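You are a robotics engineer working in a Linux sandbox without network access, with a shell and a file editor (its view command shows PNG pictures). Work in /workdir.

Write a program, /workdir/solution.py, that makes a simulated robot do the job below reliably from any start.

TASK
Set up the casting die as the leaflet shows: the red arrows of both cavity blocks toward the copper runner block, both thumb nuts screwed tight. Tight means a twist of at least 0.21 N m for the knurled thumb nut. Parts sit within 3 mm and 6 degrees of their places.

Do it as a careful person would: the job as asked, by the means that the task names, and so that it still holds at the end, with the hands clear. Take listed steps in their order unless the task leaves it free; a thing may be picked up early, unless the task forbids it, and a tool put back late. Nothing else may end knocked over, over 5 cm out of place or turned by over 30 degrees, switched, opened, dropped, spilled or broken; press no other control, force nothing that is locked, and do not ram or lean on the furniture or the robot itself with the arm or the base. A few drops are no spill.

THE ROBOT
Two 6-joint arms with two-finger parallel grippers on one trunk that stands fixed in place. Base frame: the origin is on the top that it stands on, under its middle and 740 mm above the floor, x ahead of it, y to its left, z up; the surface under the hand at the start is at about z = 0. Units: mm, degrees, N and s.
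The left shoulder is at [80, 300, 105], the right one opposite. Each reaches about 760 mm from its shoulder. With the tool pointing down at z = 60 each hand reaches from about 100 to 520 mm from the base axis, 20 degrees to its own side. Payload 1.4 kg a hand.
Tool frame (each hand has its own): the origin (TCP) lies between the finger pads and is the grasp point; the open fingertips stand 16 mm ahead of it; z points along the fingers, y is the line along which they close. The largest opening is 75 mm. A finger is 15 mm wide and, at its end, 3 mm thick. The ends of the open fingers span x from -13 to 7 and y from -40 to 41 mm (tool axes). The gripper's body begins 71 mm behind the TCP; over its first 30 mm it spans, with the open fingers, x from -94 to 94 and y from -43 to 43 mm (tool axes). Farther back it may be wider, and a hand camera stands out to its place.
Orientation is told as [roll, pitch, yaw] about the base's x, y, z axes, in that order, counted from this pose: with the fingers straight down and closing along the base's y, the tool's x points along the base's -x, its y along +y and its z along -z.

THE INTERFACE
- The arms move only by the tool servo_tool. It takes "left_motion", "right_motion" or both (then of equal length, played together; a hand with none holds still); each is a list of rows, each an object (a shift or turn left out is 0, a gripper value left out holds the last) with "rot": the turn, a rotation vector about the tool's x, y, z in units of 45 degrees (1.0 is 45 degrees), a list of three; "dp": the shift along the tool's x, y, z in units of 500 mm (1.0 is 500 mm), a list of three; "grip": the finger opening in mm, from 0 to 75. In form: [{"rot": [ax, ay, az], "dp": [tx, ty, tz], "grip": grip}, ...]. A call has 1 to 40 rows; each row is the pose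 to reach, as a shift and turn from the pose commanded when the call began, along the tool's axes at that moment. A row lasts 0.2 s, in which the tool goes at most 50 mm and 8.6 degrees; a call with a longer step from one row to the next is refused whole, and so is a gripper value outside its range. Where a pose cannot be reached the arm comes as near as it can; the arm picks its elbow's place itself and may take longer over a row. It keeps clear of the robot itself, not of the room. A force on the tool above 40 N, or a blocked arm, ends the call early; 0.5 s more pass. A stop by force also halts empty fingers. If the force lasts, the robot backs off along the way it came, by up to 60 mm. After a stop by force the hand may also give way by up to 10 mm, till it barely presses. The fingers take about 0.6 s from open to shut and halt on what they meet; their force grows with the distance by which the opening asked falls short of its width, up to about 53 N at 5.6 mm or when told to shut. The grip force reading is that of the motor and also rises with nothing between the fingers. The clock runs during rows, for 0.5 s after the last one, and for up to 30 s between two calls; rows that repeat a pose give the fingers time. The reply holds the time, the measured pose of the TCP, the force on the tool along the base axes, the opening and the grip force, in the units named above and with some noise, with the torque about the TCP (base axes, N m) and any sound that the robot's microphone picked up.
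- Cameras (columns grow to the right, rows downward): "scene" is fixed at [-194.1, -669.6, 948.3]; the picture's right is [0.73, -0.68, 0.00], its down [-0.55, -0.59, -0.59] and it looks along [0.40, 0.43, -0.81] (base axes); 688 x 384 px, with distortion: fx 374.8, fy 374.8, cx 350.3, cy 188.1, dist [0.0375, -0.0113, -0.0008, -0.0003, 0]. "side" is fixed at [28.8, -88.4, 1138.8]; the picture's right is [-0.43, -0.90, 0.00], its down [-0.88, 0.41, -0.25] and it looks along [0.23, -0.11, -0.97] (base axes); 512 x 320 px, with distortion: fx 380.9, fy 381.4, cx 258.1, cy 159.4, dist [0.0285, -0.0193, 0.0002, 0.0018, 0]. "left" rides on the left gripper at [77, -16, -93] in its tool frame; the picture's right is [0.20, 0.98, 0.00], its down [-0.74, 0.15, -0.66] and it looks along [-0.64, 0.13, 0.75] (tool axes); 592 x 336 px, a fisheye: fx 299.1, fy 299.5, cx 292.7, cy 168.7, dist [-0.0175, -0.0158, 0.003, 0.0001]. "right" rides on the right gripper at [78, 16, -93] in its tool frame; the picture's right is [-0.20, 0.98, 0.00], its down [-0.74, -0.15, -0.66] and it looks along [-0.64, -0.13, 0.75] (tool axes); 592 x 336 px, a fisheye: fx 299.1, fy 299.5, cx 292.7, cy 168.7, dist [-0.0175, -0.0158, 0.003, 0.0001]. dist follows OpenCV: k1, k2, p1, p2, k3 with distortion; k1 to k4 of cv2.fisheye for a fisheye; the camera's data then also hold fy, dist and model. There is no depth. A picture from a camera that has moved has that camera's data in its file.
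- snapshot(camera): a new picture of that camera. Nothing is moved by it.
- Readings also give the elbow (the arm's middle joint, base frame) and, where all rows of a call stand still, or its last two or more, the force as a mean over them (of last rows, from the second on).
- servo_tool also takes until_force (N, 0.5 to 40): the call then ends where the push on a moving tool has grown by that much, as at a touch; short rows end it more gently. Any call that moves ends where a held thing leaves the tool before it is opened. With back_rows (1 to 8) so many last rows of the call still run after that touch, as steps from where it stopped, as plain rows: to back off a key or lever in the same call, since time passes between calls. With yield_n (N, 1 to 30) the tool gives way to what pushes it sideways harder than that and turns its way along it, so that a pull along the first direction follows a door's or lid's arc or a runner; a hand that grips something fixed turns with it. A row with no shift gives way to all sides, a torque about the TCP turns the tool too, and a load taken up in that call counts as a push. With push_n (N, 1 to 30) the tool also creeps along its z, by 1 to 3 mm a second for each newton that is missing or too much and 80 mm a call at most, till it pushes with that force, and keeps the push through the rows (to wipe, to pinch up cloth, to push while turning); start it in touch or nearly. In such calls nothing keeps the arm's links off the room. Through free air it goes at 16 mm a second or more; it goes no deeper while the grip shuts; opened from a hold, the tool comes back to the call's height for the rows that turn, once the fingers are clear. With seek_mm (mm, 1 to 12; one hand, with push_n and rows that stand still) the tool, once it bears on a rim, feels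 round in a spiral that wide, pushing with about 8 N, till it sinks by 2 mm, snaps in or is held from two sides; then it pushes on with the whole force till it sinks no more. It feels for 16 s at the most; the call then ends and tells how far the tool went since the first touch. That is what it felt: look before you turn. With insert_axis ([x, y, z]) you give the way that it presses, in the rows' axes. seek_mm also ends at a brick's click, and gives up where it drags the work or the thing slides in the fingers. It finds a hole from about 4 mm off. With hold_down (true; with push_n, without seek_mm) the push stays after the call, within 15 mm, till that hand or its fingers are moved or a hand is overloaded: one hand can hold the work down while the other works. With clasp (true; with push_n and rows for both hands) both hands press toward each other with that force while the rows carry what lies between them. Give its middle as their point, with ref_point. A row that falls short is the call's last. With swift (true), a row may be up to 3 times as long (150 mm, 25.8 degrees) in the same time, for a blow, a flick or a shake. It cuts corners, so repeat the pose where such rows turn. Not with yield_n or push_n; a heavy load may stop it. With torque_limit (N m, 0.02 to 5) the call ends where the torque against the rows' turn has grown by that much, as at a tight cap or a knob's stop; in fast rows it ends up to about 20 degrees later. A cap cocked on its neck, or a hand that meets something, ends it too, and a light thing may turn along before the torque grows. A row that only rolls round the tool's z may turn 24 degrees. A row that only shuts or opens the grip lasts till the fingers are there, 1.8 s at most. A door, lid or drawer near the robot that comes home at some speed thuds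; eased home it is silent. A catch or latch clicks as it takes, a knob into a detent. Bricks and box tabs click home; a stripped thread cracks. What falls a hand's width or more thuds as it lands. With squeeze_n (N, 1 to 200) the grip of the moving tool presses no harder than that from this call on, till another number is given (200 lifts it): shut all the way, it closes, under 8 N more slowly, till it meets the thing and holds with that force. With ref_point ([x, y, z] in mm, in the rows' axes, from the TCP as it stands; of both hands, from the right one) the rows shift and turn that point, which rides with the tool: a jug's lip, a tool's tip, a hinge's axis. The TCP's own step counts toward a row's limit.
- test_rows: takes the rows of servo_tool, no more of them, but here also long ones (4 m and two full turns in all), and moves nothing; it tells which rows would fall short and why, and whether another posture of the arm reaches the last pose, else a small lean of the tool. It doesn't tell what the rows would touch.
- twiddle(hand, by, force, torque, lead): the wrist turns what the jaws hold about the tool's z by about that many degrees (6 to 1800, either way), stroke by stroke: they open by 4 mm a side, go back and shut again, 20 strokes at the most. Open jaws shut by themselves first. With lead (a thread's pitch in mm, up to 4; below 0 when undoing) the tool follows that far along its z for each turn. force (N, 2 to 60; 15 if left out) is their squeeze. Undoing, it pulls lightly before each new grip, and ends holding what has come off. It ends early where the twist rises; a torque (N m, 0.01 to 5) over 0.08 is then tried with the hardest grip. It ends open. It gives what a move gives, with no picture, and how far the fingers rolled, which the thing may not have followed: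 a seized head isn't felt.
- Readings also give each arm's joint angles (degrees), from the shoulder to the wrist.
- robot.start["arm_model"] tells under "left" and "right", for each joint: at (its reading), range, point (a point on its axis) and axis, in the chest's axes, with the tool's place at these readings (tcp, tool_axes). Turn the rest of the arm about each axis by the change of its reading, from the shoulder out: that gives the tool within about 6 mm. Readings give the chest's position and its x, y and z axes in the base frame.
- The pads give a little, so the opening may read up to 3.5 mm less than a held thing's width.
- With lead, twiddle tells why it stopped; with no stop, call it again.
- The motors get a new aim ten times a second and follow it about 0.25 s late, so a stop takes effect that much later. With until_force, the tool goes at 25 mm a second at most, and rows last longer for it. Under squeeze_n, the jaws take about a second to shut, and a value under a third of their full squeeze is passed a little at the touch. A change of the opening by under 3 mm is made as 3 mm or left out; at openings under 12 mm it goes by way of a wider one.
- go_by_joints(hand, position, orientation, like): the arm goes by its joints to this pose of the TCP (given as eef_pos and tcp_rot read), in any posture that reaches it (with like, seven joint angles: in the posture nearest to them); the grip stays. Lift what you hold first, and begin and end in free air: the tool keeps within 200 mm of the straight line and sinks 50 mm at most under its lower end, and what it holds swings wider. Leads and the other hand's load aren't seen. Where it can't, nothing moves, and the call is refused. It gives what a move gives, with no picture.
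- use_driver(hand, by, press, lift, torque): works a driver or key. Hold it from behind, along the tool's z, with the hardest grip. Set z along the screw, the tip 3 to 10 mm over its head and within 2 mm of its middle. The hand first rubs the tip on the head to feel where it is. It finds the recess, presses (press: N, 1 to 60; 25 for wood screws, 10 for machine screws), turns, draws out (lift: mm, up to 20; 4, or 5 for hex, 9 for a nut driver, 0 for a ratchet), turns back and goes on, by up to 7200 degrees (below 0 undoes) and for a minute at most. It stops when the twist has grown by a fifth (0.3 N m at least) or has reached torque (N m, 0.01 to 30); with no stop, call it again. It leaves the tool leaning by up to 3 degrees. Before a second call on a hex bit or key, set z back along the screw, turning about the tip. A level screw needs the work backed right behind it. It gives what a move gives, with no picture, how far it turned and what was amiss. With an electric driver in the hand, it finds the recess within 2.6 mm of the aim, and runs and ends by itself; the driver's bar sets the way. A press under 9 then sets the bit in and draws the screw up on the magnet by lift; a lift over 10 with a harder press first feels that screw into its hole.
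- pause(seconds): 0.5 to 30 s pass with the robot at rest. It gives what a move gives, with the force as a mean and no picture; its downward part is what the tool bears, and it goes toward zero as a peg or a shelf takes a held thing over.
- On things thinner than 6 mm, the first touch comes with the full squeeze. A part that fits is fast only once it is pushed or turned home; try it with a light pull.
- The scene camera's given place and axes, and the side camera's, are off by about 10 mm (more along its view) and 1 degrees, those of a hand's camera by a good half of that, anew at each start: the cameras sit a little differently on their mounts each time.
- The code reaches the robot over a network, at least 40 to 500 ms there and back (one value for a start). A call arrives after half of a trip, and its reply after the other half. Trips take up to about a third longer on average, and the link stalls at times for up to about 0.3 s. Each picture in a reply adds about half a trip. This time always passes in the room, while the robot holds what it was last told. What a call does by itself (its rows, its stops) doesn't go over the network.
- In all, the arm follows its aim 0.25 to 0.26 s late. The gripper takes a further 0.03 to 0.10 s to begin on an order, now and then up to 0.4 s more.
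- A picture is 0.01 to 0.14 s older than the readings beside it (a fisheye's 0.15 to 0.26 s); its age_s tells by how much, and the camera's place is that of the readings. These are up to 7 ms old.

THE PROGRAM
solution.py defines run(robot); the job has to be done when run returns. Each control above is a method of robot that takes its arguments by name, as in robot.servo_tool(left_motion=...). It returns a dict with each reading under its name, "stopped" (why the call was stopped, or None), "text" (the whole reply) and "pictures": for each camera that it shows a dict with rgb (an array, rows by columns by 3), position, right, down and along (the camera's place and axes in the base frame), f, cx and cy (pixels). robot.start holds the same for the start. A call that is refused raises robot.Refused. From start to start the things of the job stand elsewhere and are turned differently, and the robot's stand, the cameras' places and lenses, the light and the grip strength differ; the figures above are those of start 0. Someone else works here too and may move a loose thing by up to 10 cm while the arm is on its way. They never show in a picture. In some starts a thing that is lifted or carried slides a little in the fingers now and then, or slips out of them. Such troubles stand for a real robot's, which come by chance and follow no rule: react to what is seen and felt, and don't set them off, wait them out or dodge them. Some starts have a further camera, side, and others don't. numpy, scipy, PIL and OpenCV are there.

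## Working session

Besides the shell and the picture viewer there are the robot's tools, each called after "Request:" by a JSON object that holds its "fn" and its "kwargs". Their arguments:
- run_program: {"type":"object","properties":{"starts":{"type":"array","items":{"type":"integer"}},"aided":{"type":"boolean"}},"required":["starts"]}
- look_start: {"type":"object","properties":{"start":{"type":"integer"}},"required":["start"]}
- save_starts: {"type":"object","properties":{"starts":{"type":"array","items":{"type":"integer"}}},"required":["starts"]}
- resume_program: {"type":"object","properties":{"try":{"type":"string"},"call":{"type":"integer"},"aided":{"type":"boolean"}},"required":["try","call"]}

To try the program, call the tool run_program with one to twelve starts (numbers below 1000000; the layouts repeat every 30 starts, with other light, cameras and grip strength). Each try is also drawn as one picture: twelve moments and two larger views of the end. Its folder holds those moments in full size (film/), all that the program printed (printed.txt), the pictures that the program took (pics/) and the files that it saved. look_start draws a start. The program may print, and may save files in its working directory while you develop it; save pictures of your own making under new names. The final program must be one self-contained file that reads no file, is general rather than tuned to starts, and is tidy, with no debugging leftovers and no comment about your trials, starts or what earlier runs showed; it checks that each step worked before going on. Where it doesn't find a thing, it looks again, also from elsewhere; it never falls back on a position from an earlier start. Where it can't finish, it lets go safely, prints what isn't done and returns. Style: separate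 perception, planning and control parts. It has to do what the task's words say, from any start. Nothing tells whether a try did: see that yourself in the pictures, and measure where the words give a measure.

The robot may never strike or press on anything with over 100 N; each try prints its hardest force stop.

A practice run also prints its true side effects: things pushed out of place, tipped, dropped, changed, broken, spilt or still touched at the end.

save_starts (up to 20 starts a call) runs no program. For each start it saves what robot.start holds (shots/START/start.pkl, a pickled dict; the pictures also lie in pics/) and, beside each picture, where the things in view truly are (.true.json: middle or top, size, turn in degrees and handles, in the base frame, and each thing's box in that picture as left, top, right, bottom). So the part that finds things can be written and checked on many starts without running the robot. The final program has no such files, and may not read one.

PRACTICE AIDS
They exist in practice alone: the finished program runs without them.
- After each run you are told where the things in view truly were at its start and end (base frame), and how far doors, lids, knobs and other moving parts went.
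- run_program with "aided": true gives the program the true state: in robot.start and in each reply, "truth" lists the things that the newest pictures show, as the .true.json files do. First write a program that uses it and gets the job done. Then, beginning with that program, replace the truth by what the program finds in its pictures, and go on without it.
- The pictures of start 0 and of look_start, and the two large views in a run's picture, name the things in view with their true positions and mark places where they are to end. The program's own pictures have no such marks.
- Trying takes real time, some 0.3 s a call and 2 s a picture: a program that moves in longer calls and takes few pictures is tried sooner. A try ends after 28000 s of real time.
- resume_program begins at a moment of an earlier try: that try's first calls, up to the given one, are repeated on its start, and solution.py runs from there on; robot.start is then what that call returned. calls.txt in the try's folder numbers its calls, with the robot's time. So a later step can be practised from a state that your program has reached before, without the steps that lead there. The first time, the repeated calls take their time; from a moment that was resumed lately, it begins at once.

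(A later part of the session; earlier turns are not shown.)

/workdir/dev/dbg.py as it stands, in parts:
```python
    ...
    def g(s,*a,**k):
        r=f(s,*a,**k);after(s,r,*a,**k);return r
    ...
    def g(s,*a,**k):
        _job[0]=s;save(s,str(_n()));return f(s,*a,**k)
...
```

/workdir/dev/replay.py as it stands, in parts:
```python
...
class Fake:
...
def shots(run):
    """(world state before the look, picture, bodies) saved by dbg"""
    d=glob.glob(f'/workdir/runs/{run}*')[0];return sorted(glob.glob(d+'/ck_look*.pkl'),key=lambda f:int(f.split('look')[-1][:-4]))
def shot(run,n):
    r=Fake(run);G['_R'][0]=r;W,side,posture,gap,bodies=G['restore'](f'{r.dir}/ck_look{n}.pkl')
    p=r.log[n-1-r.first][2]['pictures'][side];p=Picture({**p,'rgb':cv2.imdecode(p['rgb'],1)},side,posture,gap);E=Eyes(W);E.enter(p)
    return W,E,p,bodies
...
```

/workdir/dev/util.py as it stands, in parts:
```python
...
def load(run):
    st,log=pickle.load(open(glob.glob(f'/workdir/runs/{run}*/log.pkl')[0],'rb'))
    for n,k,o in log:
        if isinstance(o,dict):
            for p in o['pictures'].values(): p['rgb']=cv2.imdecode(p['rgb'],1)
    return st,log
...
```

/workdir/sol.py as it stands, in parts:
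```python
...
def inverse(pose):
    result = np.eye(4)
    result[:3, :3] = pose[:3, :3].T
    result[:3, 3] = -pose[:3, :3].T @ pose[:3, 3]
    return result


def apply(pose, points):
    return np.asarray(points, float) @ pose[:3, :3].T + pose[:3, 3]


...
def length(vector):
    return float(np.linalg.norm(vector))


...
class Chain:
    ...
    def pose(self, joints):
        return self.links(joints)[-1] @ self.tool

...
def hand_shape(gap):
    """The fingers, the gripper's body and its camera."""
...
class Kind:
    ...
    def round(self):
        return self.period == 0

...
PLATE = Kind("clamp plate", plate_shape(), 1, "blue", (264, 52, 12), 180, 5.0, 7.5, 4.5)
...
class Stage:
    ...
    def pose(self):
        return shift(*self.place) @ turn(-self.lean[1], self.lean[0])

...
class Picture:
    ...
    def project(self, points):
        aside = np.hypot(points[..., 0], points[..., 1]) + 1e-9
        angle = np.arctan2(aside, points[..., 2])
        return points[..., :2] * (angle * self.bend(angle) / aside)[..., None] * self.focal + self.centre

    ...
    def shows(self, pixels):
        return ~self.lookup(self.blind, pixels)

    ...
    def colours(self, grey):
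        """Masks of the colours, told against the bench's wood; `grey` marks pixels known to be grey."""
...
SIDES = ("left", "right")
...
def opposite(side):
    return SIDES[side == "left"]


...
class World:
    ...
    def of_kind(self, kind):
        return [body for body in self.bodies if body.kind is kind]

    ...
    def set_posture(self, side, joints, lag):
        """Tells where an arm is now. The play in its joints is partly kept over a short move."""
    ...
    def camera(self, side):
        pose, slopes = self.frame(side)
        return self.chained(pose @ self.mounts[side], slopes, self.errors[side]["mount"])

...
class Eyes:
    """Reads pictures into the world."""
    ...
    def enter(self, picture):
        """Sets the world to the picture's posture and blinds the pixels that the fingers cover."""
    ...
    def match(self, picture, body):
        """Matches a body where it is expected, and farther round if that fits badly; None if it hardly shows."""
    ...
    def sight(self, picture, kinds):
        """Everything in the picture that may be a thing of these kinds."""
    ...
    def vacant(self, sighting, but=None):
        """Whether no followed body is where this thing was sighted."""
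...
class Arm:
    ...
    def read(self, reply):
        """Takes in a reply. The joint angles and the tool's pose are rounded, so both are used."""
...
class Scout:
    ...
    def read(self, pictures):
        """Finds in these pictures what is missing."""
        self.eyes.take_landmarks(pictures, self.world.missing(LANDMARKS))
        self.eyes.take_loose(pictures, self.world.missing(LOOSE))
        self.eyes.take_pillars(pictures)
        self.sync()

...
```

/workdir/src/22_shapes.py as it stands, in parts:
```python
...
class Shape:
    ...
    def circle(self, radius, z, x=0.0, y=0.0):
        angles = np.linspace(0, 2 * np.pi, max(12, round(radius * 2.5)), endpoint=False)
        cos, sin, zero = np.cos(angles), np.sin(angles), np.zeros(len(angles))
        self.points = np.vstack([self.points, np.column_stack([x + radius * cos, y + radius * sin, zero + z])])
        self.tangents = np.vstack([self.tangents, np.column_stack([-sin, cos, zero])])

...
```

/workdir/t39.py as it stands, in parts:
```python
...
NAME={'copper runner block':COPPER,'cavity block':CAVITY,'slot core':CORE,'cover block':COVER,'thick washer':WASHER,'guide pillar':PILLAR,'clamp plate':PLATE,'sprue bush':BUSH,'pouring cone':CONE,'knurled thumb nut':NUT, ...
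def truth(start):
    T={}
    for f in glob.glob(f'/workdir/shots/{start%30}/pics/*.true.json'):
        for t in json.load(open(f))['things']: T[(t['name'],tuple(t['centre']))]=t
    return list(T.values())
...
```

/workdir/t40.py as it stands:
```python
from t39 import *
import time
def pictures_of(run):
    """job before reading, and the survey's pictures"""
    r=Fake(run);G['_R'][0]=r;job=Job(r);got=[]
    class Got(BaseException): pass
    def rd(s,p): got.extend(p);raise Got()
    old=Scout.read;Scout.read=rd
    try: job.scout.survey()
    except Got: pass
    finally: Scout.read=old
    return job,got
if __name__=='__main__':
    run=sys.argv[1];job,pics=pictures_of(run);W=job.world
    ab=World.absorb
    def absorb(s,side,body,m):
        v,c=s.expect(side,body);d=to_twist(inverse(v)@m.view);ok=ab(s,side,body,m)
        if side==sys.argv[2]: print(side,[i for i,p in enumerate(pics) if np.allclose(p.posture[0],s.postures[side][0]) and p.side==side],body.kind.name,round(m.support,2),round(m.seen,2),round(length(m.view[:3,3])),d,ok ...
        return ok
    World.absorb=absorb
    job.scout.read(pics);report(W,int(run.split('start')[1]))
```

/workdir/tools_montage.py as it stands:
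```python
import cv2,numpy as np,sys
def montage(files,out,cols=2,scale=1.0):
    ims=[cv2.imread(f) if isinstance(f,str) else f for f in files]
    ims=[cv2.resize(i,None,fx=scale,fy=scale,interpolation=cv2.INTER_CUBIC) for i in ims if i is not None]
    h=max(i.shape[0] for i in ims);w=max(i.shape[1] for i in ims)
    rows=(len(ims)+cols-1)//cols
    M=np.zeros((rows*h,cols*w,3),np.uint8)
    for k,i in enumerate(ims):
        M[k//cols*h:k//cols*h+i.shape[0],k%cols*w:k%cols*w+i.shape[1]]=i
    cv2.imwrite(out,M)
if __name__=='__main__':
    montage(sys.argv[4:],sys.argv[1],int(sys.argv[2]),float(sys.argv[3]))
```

```bash
cd /workdir && for s in 34 59 40 53 44 52; do ck=$(ls runs/030_start$s/ck_[0-9]*.pkl | sed 's/.*ck_//;s/.pkl//' | sort -n | head -1); echo == $s $ck; python3 t39.py 030_start$s $ck | grep -v "^left\|^right"; done
```

```text
== 34 48
  clamp plate [ 437.07 -174.66    5.96] 92 0 [ 1.07 -1.66 -0.04]
  bolster [ 285.85 -162.12   10.88] 90 0 None
  pin stand [ 318.08 -568.94   10.98] -1 0 None
  cover block [242.48  29.36   6.05] 7 0 [ 0.48 -2.64  0.05]
  cover block [ 144.44 -435.52    6.01] 47 0 [ 1.44 -1.52  0.01]
  slot core [ 110.8  -156.49    9.51] 140 0 [ 0.8  -2.49 -0.49]
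  slot core [190.4  -62.74   9.58] 145 0 [ 0.4  -2.74 -0.42]
  copper runner block [187.66 175.53  18.97] 142 0 [-0.34 -2.47 -0.03]
  thumb nut [ 427.88 -404.33    7.03] 0 0 [ 0.88 -1.33  0.03]
  thumb nut [ 366.02 -200.7     6.97] 0 0 [ 1.02 -1.7  -0.03]
  thick washer [ 112.57 -559.56    5.98] 0 0 [ 1.57 -1.56 -0.02]
  thick washer [166.52  38.36   6.  ] 0 0 [ 0.52 -2.64 -0.  ]
  sprue bush [ 396.01 -519.4    11.99] 0 0 [ 1.01 -1.4  -0.01]
  cavity block [323.56 126.18   9.95] 73 0 [-0.44 -1.82 -0.05]
  cavity block [ 393.82 -681.68   10.  ] 142 0 [ 0.82  0.32 -0.  ]
  guide pillar [ 233.05 -568.08   34.64] -1 0 [ 1.05 -1.08 -0.36]
  guide pillar [ 283.13 -568.47   34.87] -1 0 [ 1.13 -1.47 -0.13]
missing ['pouring cone']
== 59 48
  clamp plate [398.01 189.43   5.88] 84 0 [-4.99 -0.57 -0.12]
  pin stand [ 342.43 -293.51   10.93] 21 0 None
  bolster [279.89 140.57  11.06] 90 0 None
  cover block [388.21 -52.07   5.97] 157 0 [-6.79 -0.07 -0.03]
  cover block [389.12 539.39   5.97] 160 0 [-2.88  0.39 -0.03]
  thumb nut [274.3 525.8   7. ] 0 0 [-3.7  0.8 -0. ]
  slot core [ 106.74 -158.73    9.58] 13 0 [-7.26  1.27 -0.42]
  thick washer [128.59  -3.99   5.97] 0 0 [-5.41  2.01 -0.03]
  sprue bush [ 364.64 -192.77   11.99] 0 0 [-7.36  0.23 -0.01]
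  slot core [430.31 390.2    9.57] 125 0 [-3.69  0.2  -0.43]
  thick washer [365.91 391.78   6.01] 0 0 [-4.09 -0.22  0.01]
  copper runner block [259.11 404.72  19.04] 61 0 [-3.89  0.72  0.04]
  thumb nut [ 477.22 -172.92    7.01] 0 0 [-7.78 -0.92  0.01]
  cavity block [174.11 220.88   9.94] -88 0 [-4.89  1.88 -0.06]
  cavity block [107.25  73.82   9.98] -40 0 [-4.75  1.82 -0.02]
  guide pillar [ 309.85 -306.23   34.43] 21 1 [-8.15  0.77 -0.57]
  guide pillar [ 263.01 -324.35   34.81] 21 1 [-7.99  0.65 -0.19]
missing ['pouring cone']
== 40 48
  clamp plate [321.59 -90.01   5.88] 90 0 [-4.41 -2.01 -0.12]
  pin stand [ 233.29 -611.27   11.04] 14 0 None
  bolster [ 179.99 -161.43   11.08] 90 0 None
  pouring cone [ 244.07 -442.11   18.01] 0 0 [-5.93 -1.11  0.01]
  cover block [344.63 129.52   6.07] 3 0 [-4.37 -1.48  0.07]
  cover block [   3.3  -112.73    6.05] 19 0 [-4.7  -0.73  0.05]
  copper runner block [291.24 237.17  18.94] 153 0 [-4.76 -1.83 -0.06]
  thick washer [  22.1  -499.42    5.98] 0 0 [-5.9  -0.42 -0.02]
  slot core [ 378.81 -301.77    9.55] 82 0 [-5.19 -1.77 -0.45]
  thumb nut [ 303.53 -523.05    7.02] 0 0 [-6.47 -1.05  0.02]
  sprue bush [ 251.63 -649.91   11.98] 0 0 [-6.37 -0.91 -0.02]
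  cavity block [ 362.27 -430.1     9.93] 134 0 [-6.73 -1.1  -0.07]
  thumb nut [-68.48 -53.     7.01] 0 0 [-5.48 -1.    0.01]
  thick washer [210.46  10.45   5.97] 0 0 [-4.54 -0.55 -0.03]
  slot core [ -3.57 223.59   9.5 ] 121 0 [-4.57 -1.41 -0.5 ]
  cavity block [140.12  22.08   9.99] 178 0 [-4.88 -0.92 -0.01]
  guide pillar [ 199.39 -619.33   34.91] 14 1 [-6.61 -0.33 -0.09]
  guide pillar [ 150.82 -631.11   34.91] 14 0 [-6.18 -1.11 -0.09]
missing []
== 53 56
  clamp plate [358.68   1.27   5.92] 79 0 [-7.32  4.27 -0.08]
  pin stand [ 334.58 -429.82   10.98] 177 0 None
  bolster [227.59  -7.87  11.1 ] 91 0 None
  pouring cone [ 342.82 -327.85   17.99] 0 0 [-2.18  4.15 -0.01]
  copper runner block [340.41 395.53  19.01] 4 0 [-14.59   4.53   0.01]
  sprue bush [ 142.21 -223.66   12.01] 0 0 [-3.79  0.34  0.01]
  thumb nut [  84.39 -143.39    7.01] 0 0 [-5.61 -0.39  0.01]
  thumb nut [147.91  73.73   7.03] 0 0 [-9.09  0.73  0.03]
  cover block [326.83 277.53   6.02] 65 0 [-12.17   4.53   0.02]
  cavity block [197.52 207.08   9.91] -114 0 [-11.48   1.08  -0.09]
  thick washer [116.27 265.37   6.03] 0 0 [-12.73   0.37   0.03]
  slot core [ 363.8  -234.5     9.52] 137 0 [-3.2   4.5  -0.48]
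  cover block [ -35.26 -364.71    6.  ] 98 0 [-1.26 -1.71 -0.  ]
  slot core [-27.82  90.03   9.51] 109 0 [-9.82 -2.97 -0.49]
  thick washer [ 519.69 -240.04    5.99] 0 0 [-4.31  6.96 -0.01]
  cavity block [114.54 -60.31   9.97] 147 0 [-6.46 -0.31 -0.03]
  guide pillar [ 300.25 -427.54   34.9 ] 177 0 [ 0.25  3.46 -0.1 ]
  guide pillar [ 249.82 -424.52   34.91] 177 0 [-0.18  3.48 -0.09]
missing []
== 44 46
  clamp plate [ 403.44 -237.91    5.91] 84 0 [10.44  1.09 -0.09]
  pin stand [ 346.49 -664.49   11.04] 1 0 None
  bolster [ 295.95 -260.26   11.01] 91 0 None
  pouring cone [ 283.5  -595.25   18.03] 0 0 [15.5  -0.25  0.03]
  slot core [ 443.18 -452.15    9.53] 36 0 [13.18  1.85 -0.47]
  slot core [ 478.59 -280.48    9.51] 67 0 [11.59  2.52 -0.49]
  cover block [217.    20.9    6.04] 108 0 [ 7.   -1.1   0.04]
  cover block [ 466.8  -744.05    6.02] 166 0 [16.8   2.95  0.02]
  thumb nut [ 126.04 -535.84    7.03] 0 0 [15.04 -2.84  0.03]
  thumb nut [349.62  42.22   6.97] 0 0 [ 6.62  0.22 -0.03]
  copper runner block [ 197.24 -127.06   19.01] 148 0 [ 9.24 -1.06  0.01]
  thick washer [220.33 -53.56   5.99] 0 0 [ 8.33 -0.56 -0.01]
  sprue bush [ 135.84 -569.44   13.65] -79 90 [15.84 -3.44 -0.35]
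  cavity block [95.6  87.7  10.04] 118 0 [ 5.6  -2.3   0.04]
  cavity block [ 285.54 -478.46    9.93] 37 0 [13.54 -0.46 -0.07]
  thick washer [ 217.32 -474.71    5.97] 0 0 [13.32 -0.71 -0.03]
  guide pillar [ 311.9  -665.07   34.61] 1 0 [16.9  -0.07 -0.39]
  guide pillar [ 261.73 -665.47   35.02] 1 1 [16.73 -0.47  0.02]
missing []
== 52 46
  clamp plate [430.03 146.82   5.96] 88 0 [-4.97  0.82 -0.04]
  bolster [280.   140.97  11.05] 90 0 None
  pin stand [ 332.71 -271.33   10.97] 6 0 None
  sprue bush [ 160.42 -210.05   11.98] 0 0 [-4.58  0.95 -0.02]
  cover block [197.94 -73.97   6.  ] 71 0 [-5.06  1.03 -0.  ]
  cover block [101.21  92.59   6.03] 163 0 [-4.79  0.59  0.03]
  thumb nut [356.23 -43.66   7.02] 0 0 [-4.77  1.34  0.02]
  copper runner block [402.1  357.72  18.92] 37 0 [-5.9   0.72 -0.08]
  pouring cone [ 331.22 -176.66   18.03] 0 0 [-4.78  1.34  0.03]
  slot core [ 535.73 -163.76    9.52] 13 0 [-4.27  1.24 -0.48]
  thick washer [ 320.39 -354.84    5.99] 0 0 [-4.61  1.16 -0.01]
  thick washer [222.78 414.19   5.98] 0 0 [-5.22  0.19 -0.02]
  slot core [303.58 471.3    9.61] 169 0 [-5.42  0.3  -0.39]
  cavity block [ 453.28 -129.81    9.95] -40 0 [-4.72  1.19 -0.05]
  thumb nut [524.03 470.94   7.01] 0 0 [-5.97  0.94  0.01]
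  cavity block [401.68 510.82   9.97] -82 0 [-6.32  0.82 -0.03]
  guide pillar [ 297.77 -274.93   34.84] 6 1 [-4.23  1.07 -0.16]
  guide pillar [ 248.19 -279.99   34.55] 6 1 [-4.81  1.01 -0.45]
missing []
```

```bash
cd /workdir && cat > t42.py <<'E'
from t40 import *
ims=[]
for run in sys.argv[2:]:
    K=NAME[sys.argv[1]]
    job,pics=pictures_of(run);W=job.world;E=job.scout.eyes;job.scout.read(pics);T=truth(int(run.split('start')[1]))
    t=[t for t in T if NAME.get(t['name']) is K][0];print(t)
    off=apply(W.pose(W.of_kind(PLATE)[0]),PLATE.middle)-[t for t in T if t['name']=='clamp plate'][0]['centre']
    c=np.array(t['centre'])+off
    for i,p in enumerate(pics):
        E.enter(p);cam=W.camera(p.side)[0];v=apply(inverse(cam),c);u=p.project(v)
        if v[2]>0 and length(v)<450 and p.shows(u):
            col=p.colours(p.grey);S=[s for s in E.sight(p,[K]) if length(s.middle-c)<40]
            print(run,i,p.side,round(length(v)),[(s.rest,round(s.score,2),round(s.match.support,2),s.middle-c,E.vacant(s)) for s in S])
            x,y=u.astype(int);sl=np.s_[max(y-50,0):y+50,max(x-50,0):x+50];a=p.rgb[sl][...,::-1].astype(np.uint8);m=np.zeros_like(a);m[col[K.colour][sl]]=255;m[col['blue'][sl]]=(255,0,0);m[col['wood'][sl]]=(0,100,150)
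            im=np.zeros((100,200,3),np.uint8);h,w=a.shape[:2];im[:h,:w]=a;im[:h,100:100+w]=m;ims.append(cv2.resize(im,None,fx=2,fy=2,interpolation=cv2.INTER_CUBIC))
montage(ims,'v/g.png',4,1)
E
python3 t42.py "pouring cone" 030_start34 030_start59
```

```text
{'name': 'pouring cone', 'centre': [464.0, -279.0, 30.0], 'size': [42.0, 42.0, 36.0], 'yaw': -109.0, 'tilt': 0, 'foot_top_z': [12.0, 48.0]}
030_start34 9 right 339 []
030_start34 10 right 333 []
030_start34 11 right 325 []
030_start34 13 right 305 []
030_start34 16 right 301 []
{'name': 'pouring cone', 'centre': [408.0, 128.0, 30.0], 'size': [42.0, 42.0, 36.0], 'yaw': 145.0, 'tilt': 0, 'foot_top_z': [12.0, 48.0], 'box': [48, 54, 104, 120]}
030_start59 1 left 285 []
030_start59 2 left 317 []
030_start59 4 left 350 []
030_start59 5 left 372 []
030_start59 14 right 414 []
```

View /workdir/v/g.png

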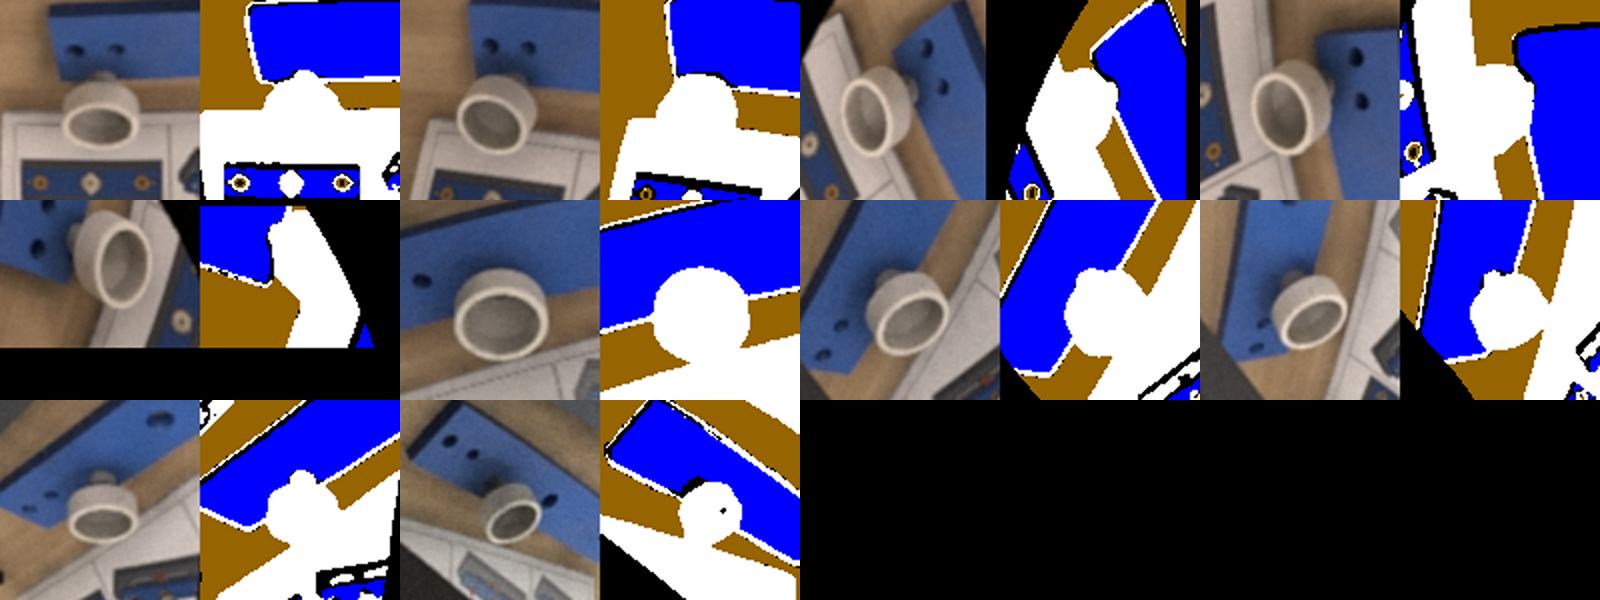

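```bash
cd /workdir && for s in 53 44 40; do ck=$(ls runs/030_start$s/ck_[0-9]*.pkl | sed 's/.*ck_//;s/.pkl//' | sort -n | tail -1); echo == $s $ck; python3 t39.py 030_start$s $ck | grep "base\|offs\|core\|cover"; grep -v "look\|stage\|attempt" runs/030_start$s/trace.txt | tail -12 | cut -c1-150; done
```

```text
== 53 173
left offset [ 0.07  0.24  0.05  2.3  -0.41  1.75] [1.75 0.11 0.22 0.1  0.04 0.24]
left base [-0.88  1.38 -1.26 -0.03 -0.98  1.13] [2.78 2.02 0.72 0.05 0.05 1.73]
right offset [ 1.52 -0.05  0.51 -0.33  1.02 -0.25] [1.78 0.11 0.21 0.1  0.04 0.24]
right base [ 0.32 -0.07 -0.52  0.06 -1.1  -0.08] [2.64 2.02 0.67 0.05 0.04 1.76]
  cover block [326.79 277.38   6.01] 65 0 [-12.21   4.38   0.01]
  slot core [228.1  -56.68  37.62] -89 0 F
  cover block [ -35.35 -364.75    6.  ] 98 0 [-1.35 -1.75  0.  ]
  slot core [-27.46  90.07   9.5 ] 109 0 [-9.46 -2.93 -0.5 ]
140 TAKE slot core right pitch 0 cost 9.8 7.5 seat [363.8 -234.4 0.0]
  166 hamper left inf [122.4 -20.8 144.2 32.5 112.2 44.4]
  168 hamper left inf [127.7 -24.4 148.3 29.0 119.4 47.6]
  170 hamper left inf [144.9 -22.3 155.2 33.3 118.6 -111.7]
  171 hamper left inf [150.5 -20.0 158.1 29.0 126.3 -106.5]
  172 hamper left inf [131.7 -26.3 151.1 26.6 125.0 49.9]
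173 TROUBLE no way is found to take the slot core to its place
173 TROUBLE no way is found to take the slot core to its place
173 TROUBLE no way is found to take the slot core to its place
173 TROUBLE no way is found to take the slot core to its place
173 TROUBLE no way is found to take the slot core to its place
173 TROUBLE no way is found to take the slot core to its place
== 44 241
left offset [-1.57  0.42  0.12 -0.17 -3.37  2.49] [1.6  0.39 0.87 0.79 0.12 0.55]
left base [ 4.31  2.25 -1.83  0.27 -1.64  0.43] [3.15 2.06 3.36 0.15 0.16 1.58]
right offset [ 0.45 -0.04  0.39 -4.47  1.   -1.01] [1.52 0.07 0.12 0.07 0.03 0.15]
right base [-4.76 -0.76  0.25  0.12 -0.85  0.51] [2.04 2.02 0.44 0.03 0.03 1.51]
  slot core [ 294.94 -210.24   37.71] 91 0 F
  slot core [ 296.48 -309.05   37.6 ] -89 0 F
  cover block [ 294.88 -210.13   42.21] 91 0 F
  cover block [ 466.73 -743.66    6.01] 166 0 [16.73  3.34  0.01]
57 TAKE copper runner block right pitch 10 cost 5.3 2.7 seat [111.9 -149.8 -0.0]
84 TAKE cavity block right pitch 0 cost 7.6 5.1 seat [285.3 -478.4 -0.1]
115 TAKE cavity block right pitch 0 cost 9.8 5.2 seat [95.7 87.8 0.0]
147 TAKE slot core right pitch 0 cost 10.4 7.3 seat [442.9 -452.1 0.0]
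176 TAKE slot core right pitch 0 cost 11.1 7.7 seat [478.4 -280.3 -0.0]
215 TAKE cover block right pitch 0 cost 7.2 4.0 seat [216.8 20.9 0.0]
241 TROUBLE no way is found to take the cover block to its place
241 TROUBLE no way is found to take the cover block to its place
241 TROUBLE no way is found to take the cover block to its place
241 TROUBLE no way is found to take the cover block to its place
241 TROUBLE no way is found to take the cover block to its place
241 TROUBLE no way is found to take the cover block to its place
== 40 169
left offset [ 0.46  0.12  0.41 -0.33  0.07 -2.5 ] [1.77 0.19 0.28 0.21 0.06 0.33]
left base [-0.82 -2.96  2.54  0.07 -1.06  0.37] [2.99 2.01 1.13 0.07 0.07 1.75]
right offset [ 0.43 -0.35  0.74  0.6  -0.75 -3.92] [1.74 0.08 0.17 0.09 0.04 0.21]
right base [ 1.21  2.33 -0.34 -0.1  -0.57 -1.08] [2.26 1.99 0.58 0.03 0.04 1.72]
  cover block [344.94 129.32   6.06] 3 0 [-4.06 -1.68  0.06]
  cover block [   3.19 -112.65    6.05] 19 0 [-4.81 -0.65  0.05]
  slot core [ 180.75 -111.75   37.77] 90 0 F
  slot core [ -3.21 223.64   9.5 ] 121 0 [-4.21 -1.36 -0.5 ]
139 TAKE slot core right pitch 0 cost 9.2 6.8 seat [379.0 -301.8 0.1]
  165 hamper left inf [140.6 6.9 133.3 68.5 93.7 -5.2]
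  166 hamper left inf [88.2 -0.7 142.0 65.3 74.7 27.8]
  167 hamper left inf [86.1 7.5 139.5 67.0 73.0 24.1]
  168 hamper left inf [141.2 14.4 129.8 71.5 94.2 -4.2]
  169 hamper left inf [92.4 -12.5 145.4 63.5 78.0 33.9]
169 TROUBLE no way is found to take the slot core to its place
169 TROUBLE no way is found to take the slot core to its place
169 TROUBLE no way is found to take the slot core to its place
169 TROUBLE no way is found to take the slot core to its place
169 TROUBLE no way is found to take the slot core to its place
169 TROUBLE no way is found to take the slot core to its place
```

```bash
cd /workdir && ls runs/030_start44 | grep -v "^ck_\|^my_"; ls runs/030_start44/film runs/030_start44/pics | head -30; cat runs/030_start44/printed.txt | tail -5; python3 - <<'E'
from dev.replay import *
for run,s in (('030_start44',14),('030_start53',23),('030_start34',4)):
    a=Fake(run).start;b=pickle.load(open(f'shots/{s}/start.pkl','rb'))
    for st in (a,b): print(st['chest position'],st['chest axes'],st['arm_model']['right']['point'][0],st['arm_model']['left']['point'][0],st['pictures']['scene']['position'])
E
```

```text
calls.txt
film
film.png
log.pkl
pics
printed.txt
solution.py
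trace.txt
runs/030_start44/film:
00_0s.png
01_30s.png
02_58s.png
03_87s.png
04_132s.png
05_170s.png
06_210s.png
07_279s.png
08_352s.png
09_445s.png
10_559s.png
11_696s.png

runs/030_start44/pics:
000_left.json
000_left.png
000_right.json
000_right.png
000_scene.json
000_scene.png
000_side.json
000_side.png
004_left.json
004_left.png
007_left.json
007_left.png
009_left.json
009_left.png
012_left.json
  at 241
Trouble: no way is found to take the cover block to its place
Stopped: no way is found to take the cover block to its place
Not done: cover block not in place, guide pillar not in place, guide pillar not in place, clamp plate not in place, sprue bush not in place, pouring cone not in place, thick washer not in place, thick washer not in place, thumb nut not in place, thumb nut not in place, thumb nut not tight, thumb nut not tight
cpu 126 calls 242
[-0.1, -0.1, 105.1] [[1.0, 0.0, 0.0], [0.0, 1.0, 0.0], [0.0, 0.0, 1.0]] [60.0, -300.0, -40.9] [60.0, 300.0, -40.9] [-299.   425.4  860.1]
[-0.1, 0.1, 104.9] [[1.0, 0.0, 0.0], [0.0, 1.0, 0.0], [0.0, 0.0, 1.0]] [60.0, -300.0, -40.9] [60.0, 300.0, -40.9] [-896.4  902.  1088. ]
[0.1, 0.1, 104.9] [[1.0, 0.0, 0.0], [0.0, 1.0, 0.0], [0.0, 0.0, 1.0]] [60.0, -300.0, -40.9] [60.0, 300.0, -40.9] [-113.2  474.3  892.9]
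[0.0, 0.1, 105.0] [[1.0, 0.0, 0.0], [0.0, 1.0, 0.0], [0.0, 0.0, 1.0]] [60.0, -300.0, -40.9] [60.0, 300.0, -40.9] [-110.5 -553.5  850.5]
[-0.1, -0.1, 105.1] [[1.0, 0.0, 0.0], [0.0, 1.0, 0.0], [0.0, 0.0, 1.0]] [60.0, -300.0, -40.9] [60.0, 300.0, -40.9] [  76.3 -180.  1181.7]
[0.0, 0.2, 105.0] [[1.0, 0.0, 0.0], [0.0, 1.0, 0.0], [0.0, 0.0, 1.0]] [60.0, -300.0, -40.9] [60.0, 300.0, -40.9] [-137.1 -674.5 1007.9]
```

Request:
{"fn": "save_starts", "kwargs": {"starts": [44,53]}}

```text
shots/44: start.pkl, pics/000_scene.true.json, pics/000_right.true.json, pics/000_left.true.json, pics/000_side.true.json
shots/53: start.pkl, pics/000_scene.true.json, pics/000_right.true.json, pics/000_left.true.json, pics/000_side.true.json
```

```bash
cd /workdir && python3 - <<'E'
import json,glob
for a,b in ((44,14),(53,23)):
    for s in (a,b):
        T={}
        for f in glob.glob(f'shots/{s}/pics/*.true.json'):
            for t in json.load(open(f))['things']: T[(t['name'],tuple(t['centre']))]=t
        print(s,sorted((k[0][:6],k[1][:2]) for k in T)[:8])
E
```

```text
44 [('cavity', (90.0, 90.0)), ('cavity', (272.0, -478.0)), ('clamp ', (393.0, -239.0)), ('copper', (188.0, -126.0)), ('cover ', (210.0, 22.0)), ('cover ', (450.0, -747.0)), ('guide ', (245.0, -665.0)), ('guide ', (295.0, -665.0))]
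14 [('cavity', (90.0, 90.0)), ('cavity', (272.0, -478.0)), ('clamp ', (393.0, -239.0)), ('copper', (188.0, -126.0)), ('cover ', (210.0, 22.0)), ('cover ', (450.0, -747.0)), ('guide ', (245.0, -665.0)), ('guide ', (295.0, -665.0))]
53 [('cavity', (121.0, -60.0)), ('cavity', (209.0, 206.0)), ('clamp ', (366.0, -3.0)), ('copper', (355.0, 391.0)), ('cover ', (-34.0, -363.0)), ('cover ', (339.0, 273.0)), ('guide ', (250.0, -428.0)), ('guide ', (300.0, -431.0))]
23 [('cavity', (121.0, -60.0)), ('cavity', (209.0, 206.0)), ('clamp ', (366.0, -3.0)), ('copper', (355.0, 391.0)), ('cover ', (-34.0, -363.0)), ('cover ', (339.0, 273.0)), ('guide ', (250.0, -428.0)), ('guide ', (300.0, -431.0))]
```

```bash
cd /workdir && grep -n "def trunk_shape" -A22 src/22_shapes.py; grep -n "def hand_shape" -B2 -A32 src/22_shapes.py; cat > t43.py <<'E'
from t40 import *
ims=[]
for run in sys.argv[1:]:
    job,pics=pictures_of(run);ck=max(int(f.split('_')[-1][:-4]) for f in glob.glob(f'runs/{run}/ck_[0-9]*.pkl'));W=at(run,ck)[1].world;E=Eyes(W)
    for side in SIDES:
        for i in (3,4):
            p=[p for p in pics if p.side==side][i];E.enter(p);v=inverse(W.camera(side)[0]);im=p.rgb[...,::-1].astype(np.uint8).copy()
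            for piece in W.trunk.pieces:
                lo=piece[piece[:,2]<piece[:,2].min()+1];lo=lo[ConvexHull(lo[:,:2]).vertices];pts=np.vstack([np.linspace(a,b,6) for a,b in zip(lo,np.roll(lo,1,0))]);c=apply(v,pts)
                for u in p.project(c[c[:,2]>20]): cv2.circle(im,tuple(np.round(u).astype(int).tolist()),1,(0,255,0),-1)
            ims.append(im)
montage(ims,'v/g.png',3,1)
E
python3 t43.py 030_start53 030_start44
```

```text
241:def trunk_shape(feet):
242-    """The robot's mast and the feet of its arms."""
243-    shape = Shape()
244-    shape.drum(62, 0, 60)
245-    shape.drum(42, 60, 115)
246-    shape.solid([(*(32 * heading(angle) + (x, 0)), z) for angle in range(0, 360, 45) for x, z in ((0, 115), (-70, 400))])
247-    for x, y, _ in feet:
248-        shape.box(x - 36, x + 36, y - 100, y + 100, 0, 6)
249-        shape.drum(36, 0, 120, x, y)
250-    return shape
228-
229-@lru_cache
230:def hand_shape(gap):
231-    """The fingers, the gripper's body and its camera."""
232-    shape = Shape()
233-    for corners in finger_shape(gap, (0, 0, 0)).pieces[:-1]:
234-        shape.solid(corners)
235-    shape.box(-94, 20, -50, 50, -140, -71)
236-    shape.box(20, 36, -40, 40, -140, -76)
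237-    shape.solid([(x, y, z) for y in (-32, 32) for x, z in ((20, -140), (20, -110), (84, -81), (102, -99), (86, -118))])
238-    return shape
239-
240-
241-def trunk_shape(feet):
242-    """The robot's mast and the feet of its arms."""
243-    shape = Shape()
244-    shape.drum(62, 0, 60)
245-    shape.drum(42, 60, 115)
246-    shape.solid([(*(32 * heading(angle) + (x, 0)), z) for angle in range(0, 360, 45) for x, z in ((0, 115), (-70, 400))])
247-    for x, y, _ in feet:
248-        shape.box(x - 36, x + 36, y - 100, y + 100, 0, 6)
249-        shape.drum(36, 0, 120, x, y)
250-    return shape
```

View /workdir/v/g.png

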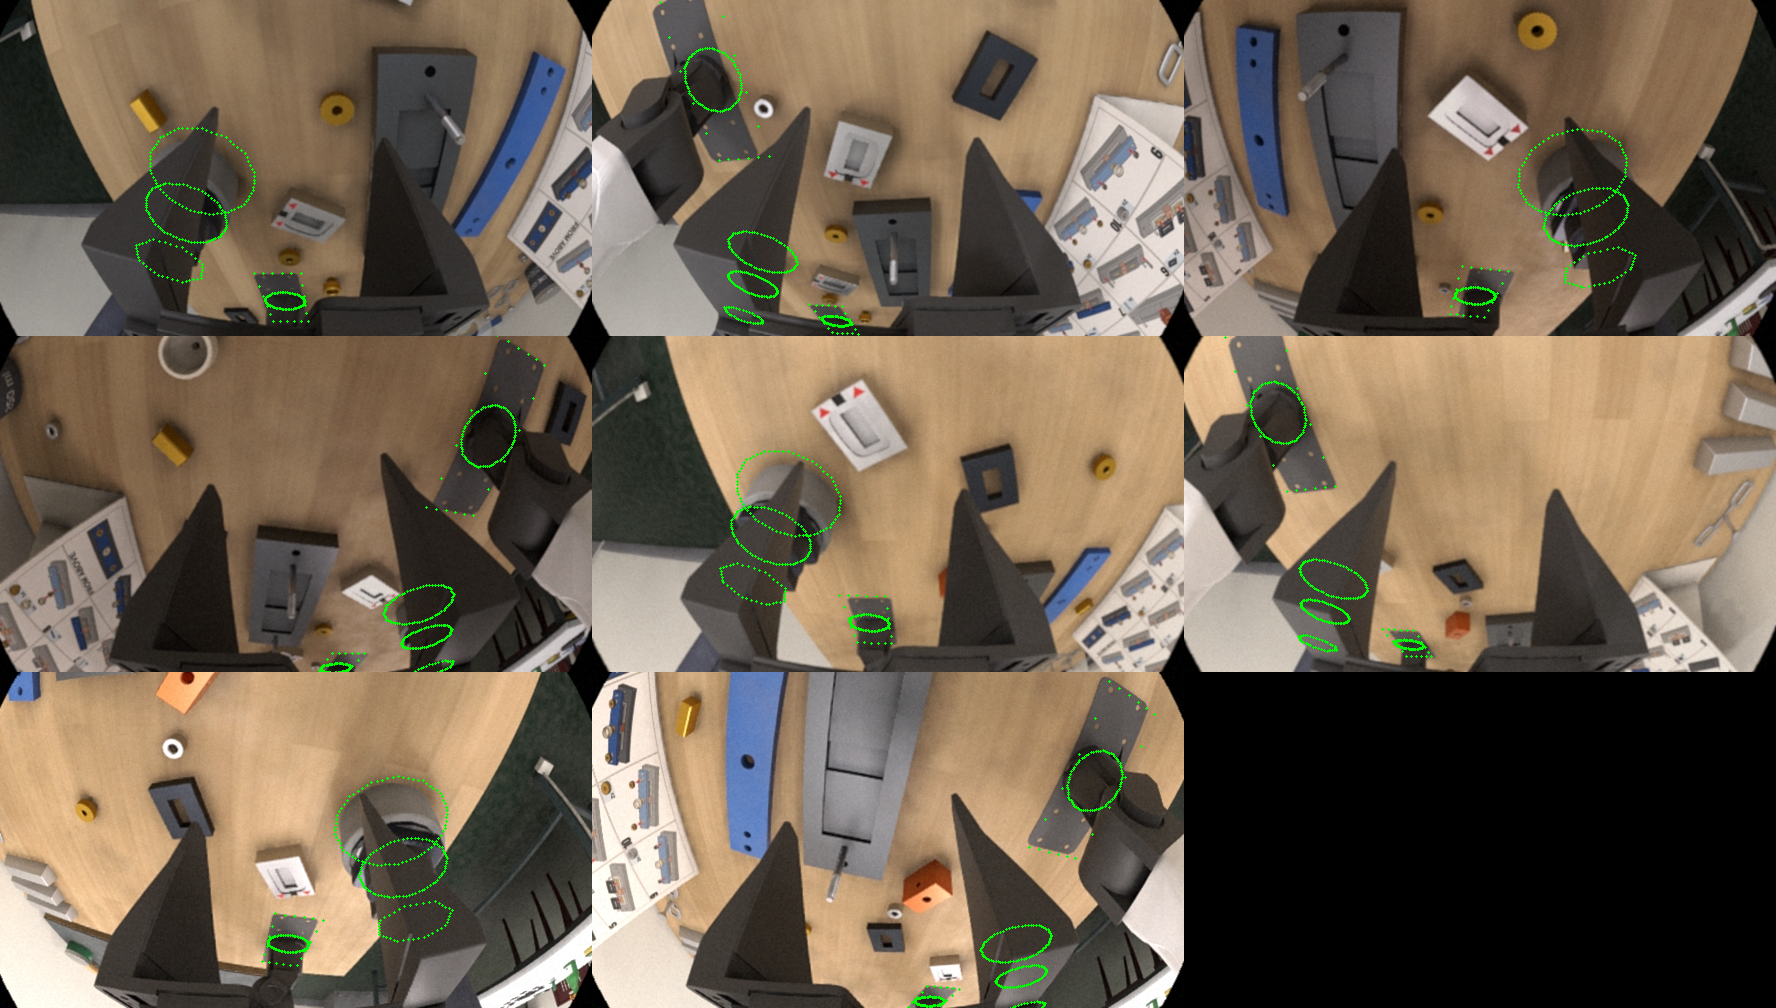

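```bash
cd /workdir && ls runs/030_start56/film; python3 - <<'E'
import cv2,glob
from tools_montage import montage
print(cv2.imread(glob.glob('runs/030_start56/film/*')[0]).shape)
ims=[cv2.imread(f) for f in sorted(glob.glob('runs/030_start56/film/*'))[2:8]]
montage(ims,'v/g.png',3,1)
E
```

```text
00_0s.png
01_51s.png
02_93s.png
03_195s.png
04_283s.png
05_408s.png
06_572s.png
07_798s.png
08_1046s.png
09_1300s.png
10_1520s.png
11_1729s.png
(400, 640, 3)
```

View /workdir/v/g.png

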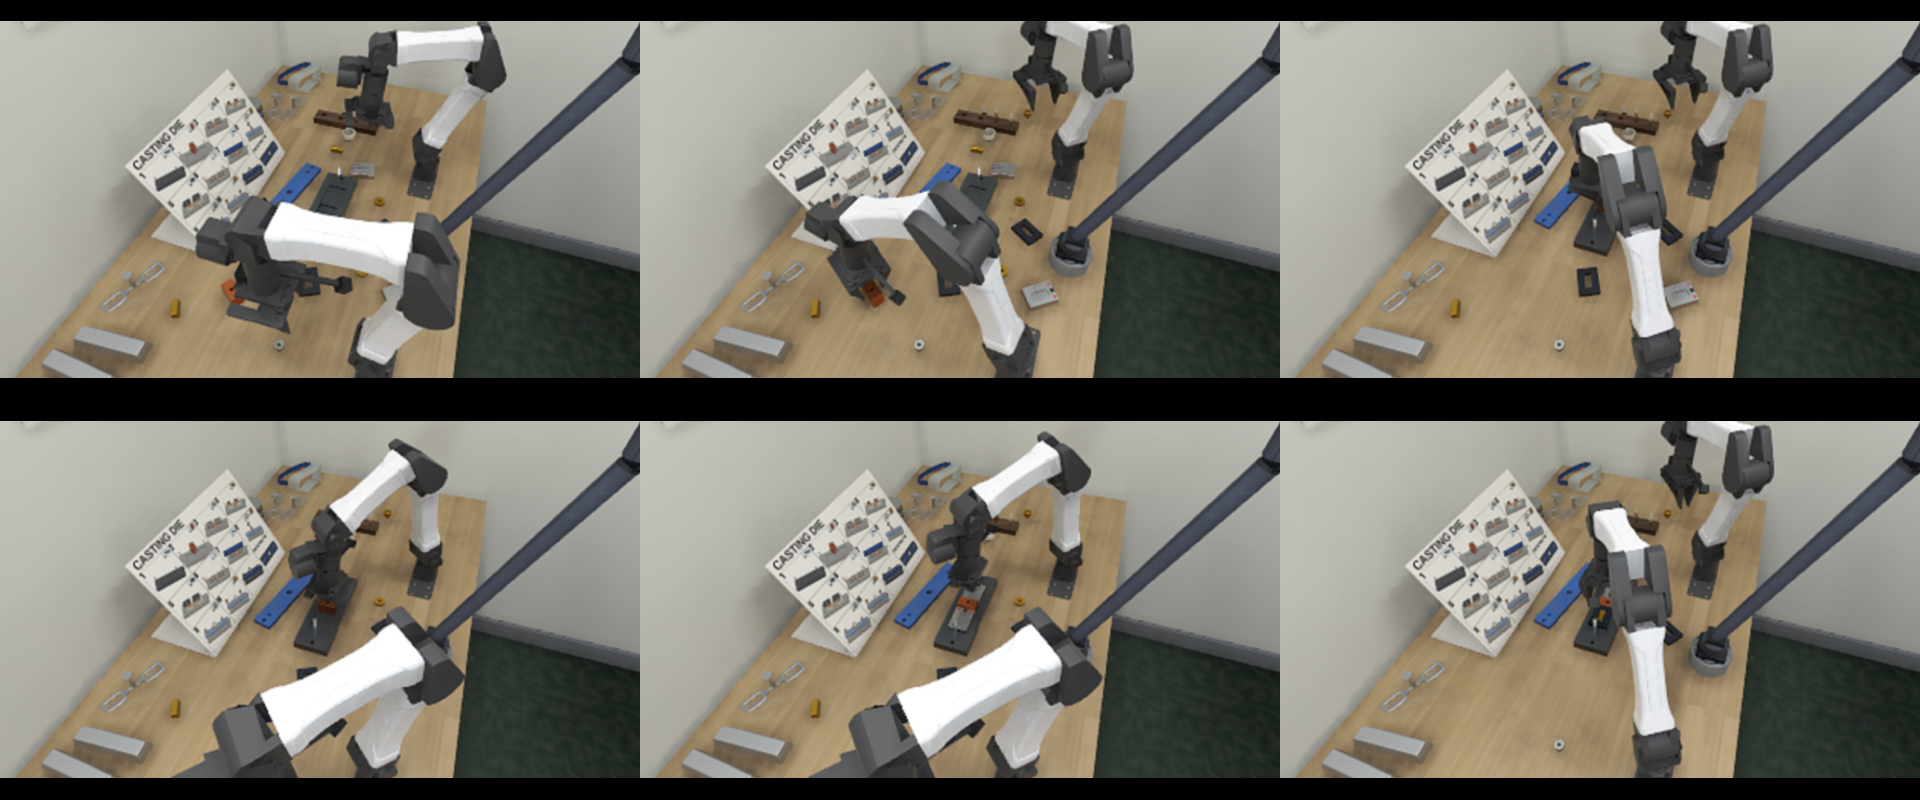

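```bash
cd /workdir && cat > t44.py <<'E'
from t39 import *
C=[]
for run in ['030_start56','030_start30','030_start38','030_start52','030_start48','030_start59']:
    r=Fake(run);G['_R'][0]=r
    for f in shots(run)[::2]:
        W,side,posture,gap,bodies=G['restore'](f);W.set_posture(side,*posture);o=opposite(side)
        v=inverse(W.camera(side)[0])@W.pose(o);c=apply(v,(0,0,-80));ang=np.degrees(np.arccos(c[2]/length(c)))
        u=c[:2]/np.hypot(*c[:2])*np.radians(ang)*299+(296,168);eye=inverse(v)[:3,3]
        if 30<u[0]<560 and 40<u[1]<290 and (u[1]<130 or abs(u[0]-296)>190 or (abs(u[0]-296)<50 and gap>60)): C.append((length(c),run,int(f.split('look')[-1][:-4]),eye))
C.sort(key=lambda x:x[0]);ims=[];used=[]
for d,run,n,eye in C:
    if any(length(eye-e)<70 for e in used): continue
    used.append(eye);W,E,p,b=shot(run,n);o=opposite(p.side);v=inverse(W.camera(p.side)[0])@W.pose(o);print(run,n,round(d),eye)
    im=cv2.resize((255*(p.rgb[...,::-1]/255)**.55).astype(np.uint8),None,fx=3,fy=3,interpolation=cv2.INTER_CUBIC);U=[]
    for piece in hand_shape(74).pieces:
        u=p.project(apply(v,piece))*3+1;U.append(u);cv2.polylines(im,[cv2.convexHull(u.astype(np.int32))],1,(0,255,0))
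    c=np.vstack(U).mean(0).astype(int)+300;ims.append(np.pad(im,((300,300),(300,300),(0,0)))[c[1]-270:c[1]+270,c[0]-270:c[0]+270])
    if len(ims)==6: break
montage(ims,'v/g.png',3,1)
E
python3 t44.py
```

```text
030_start52 385 379 [ 243.32 -286.85  -35.97]
```

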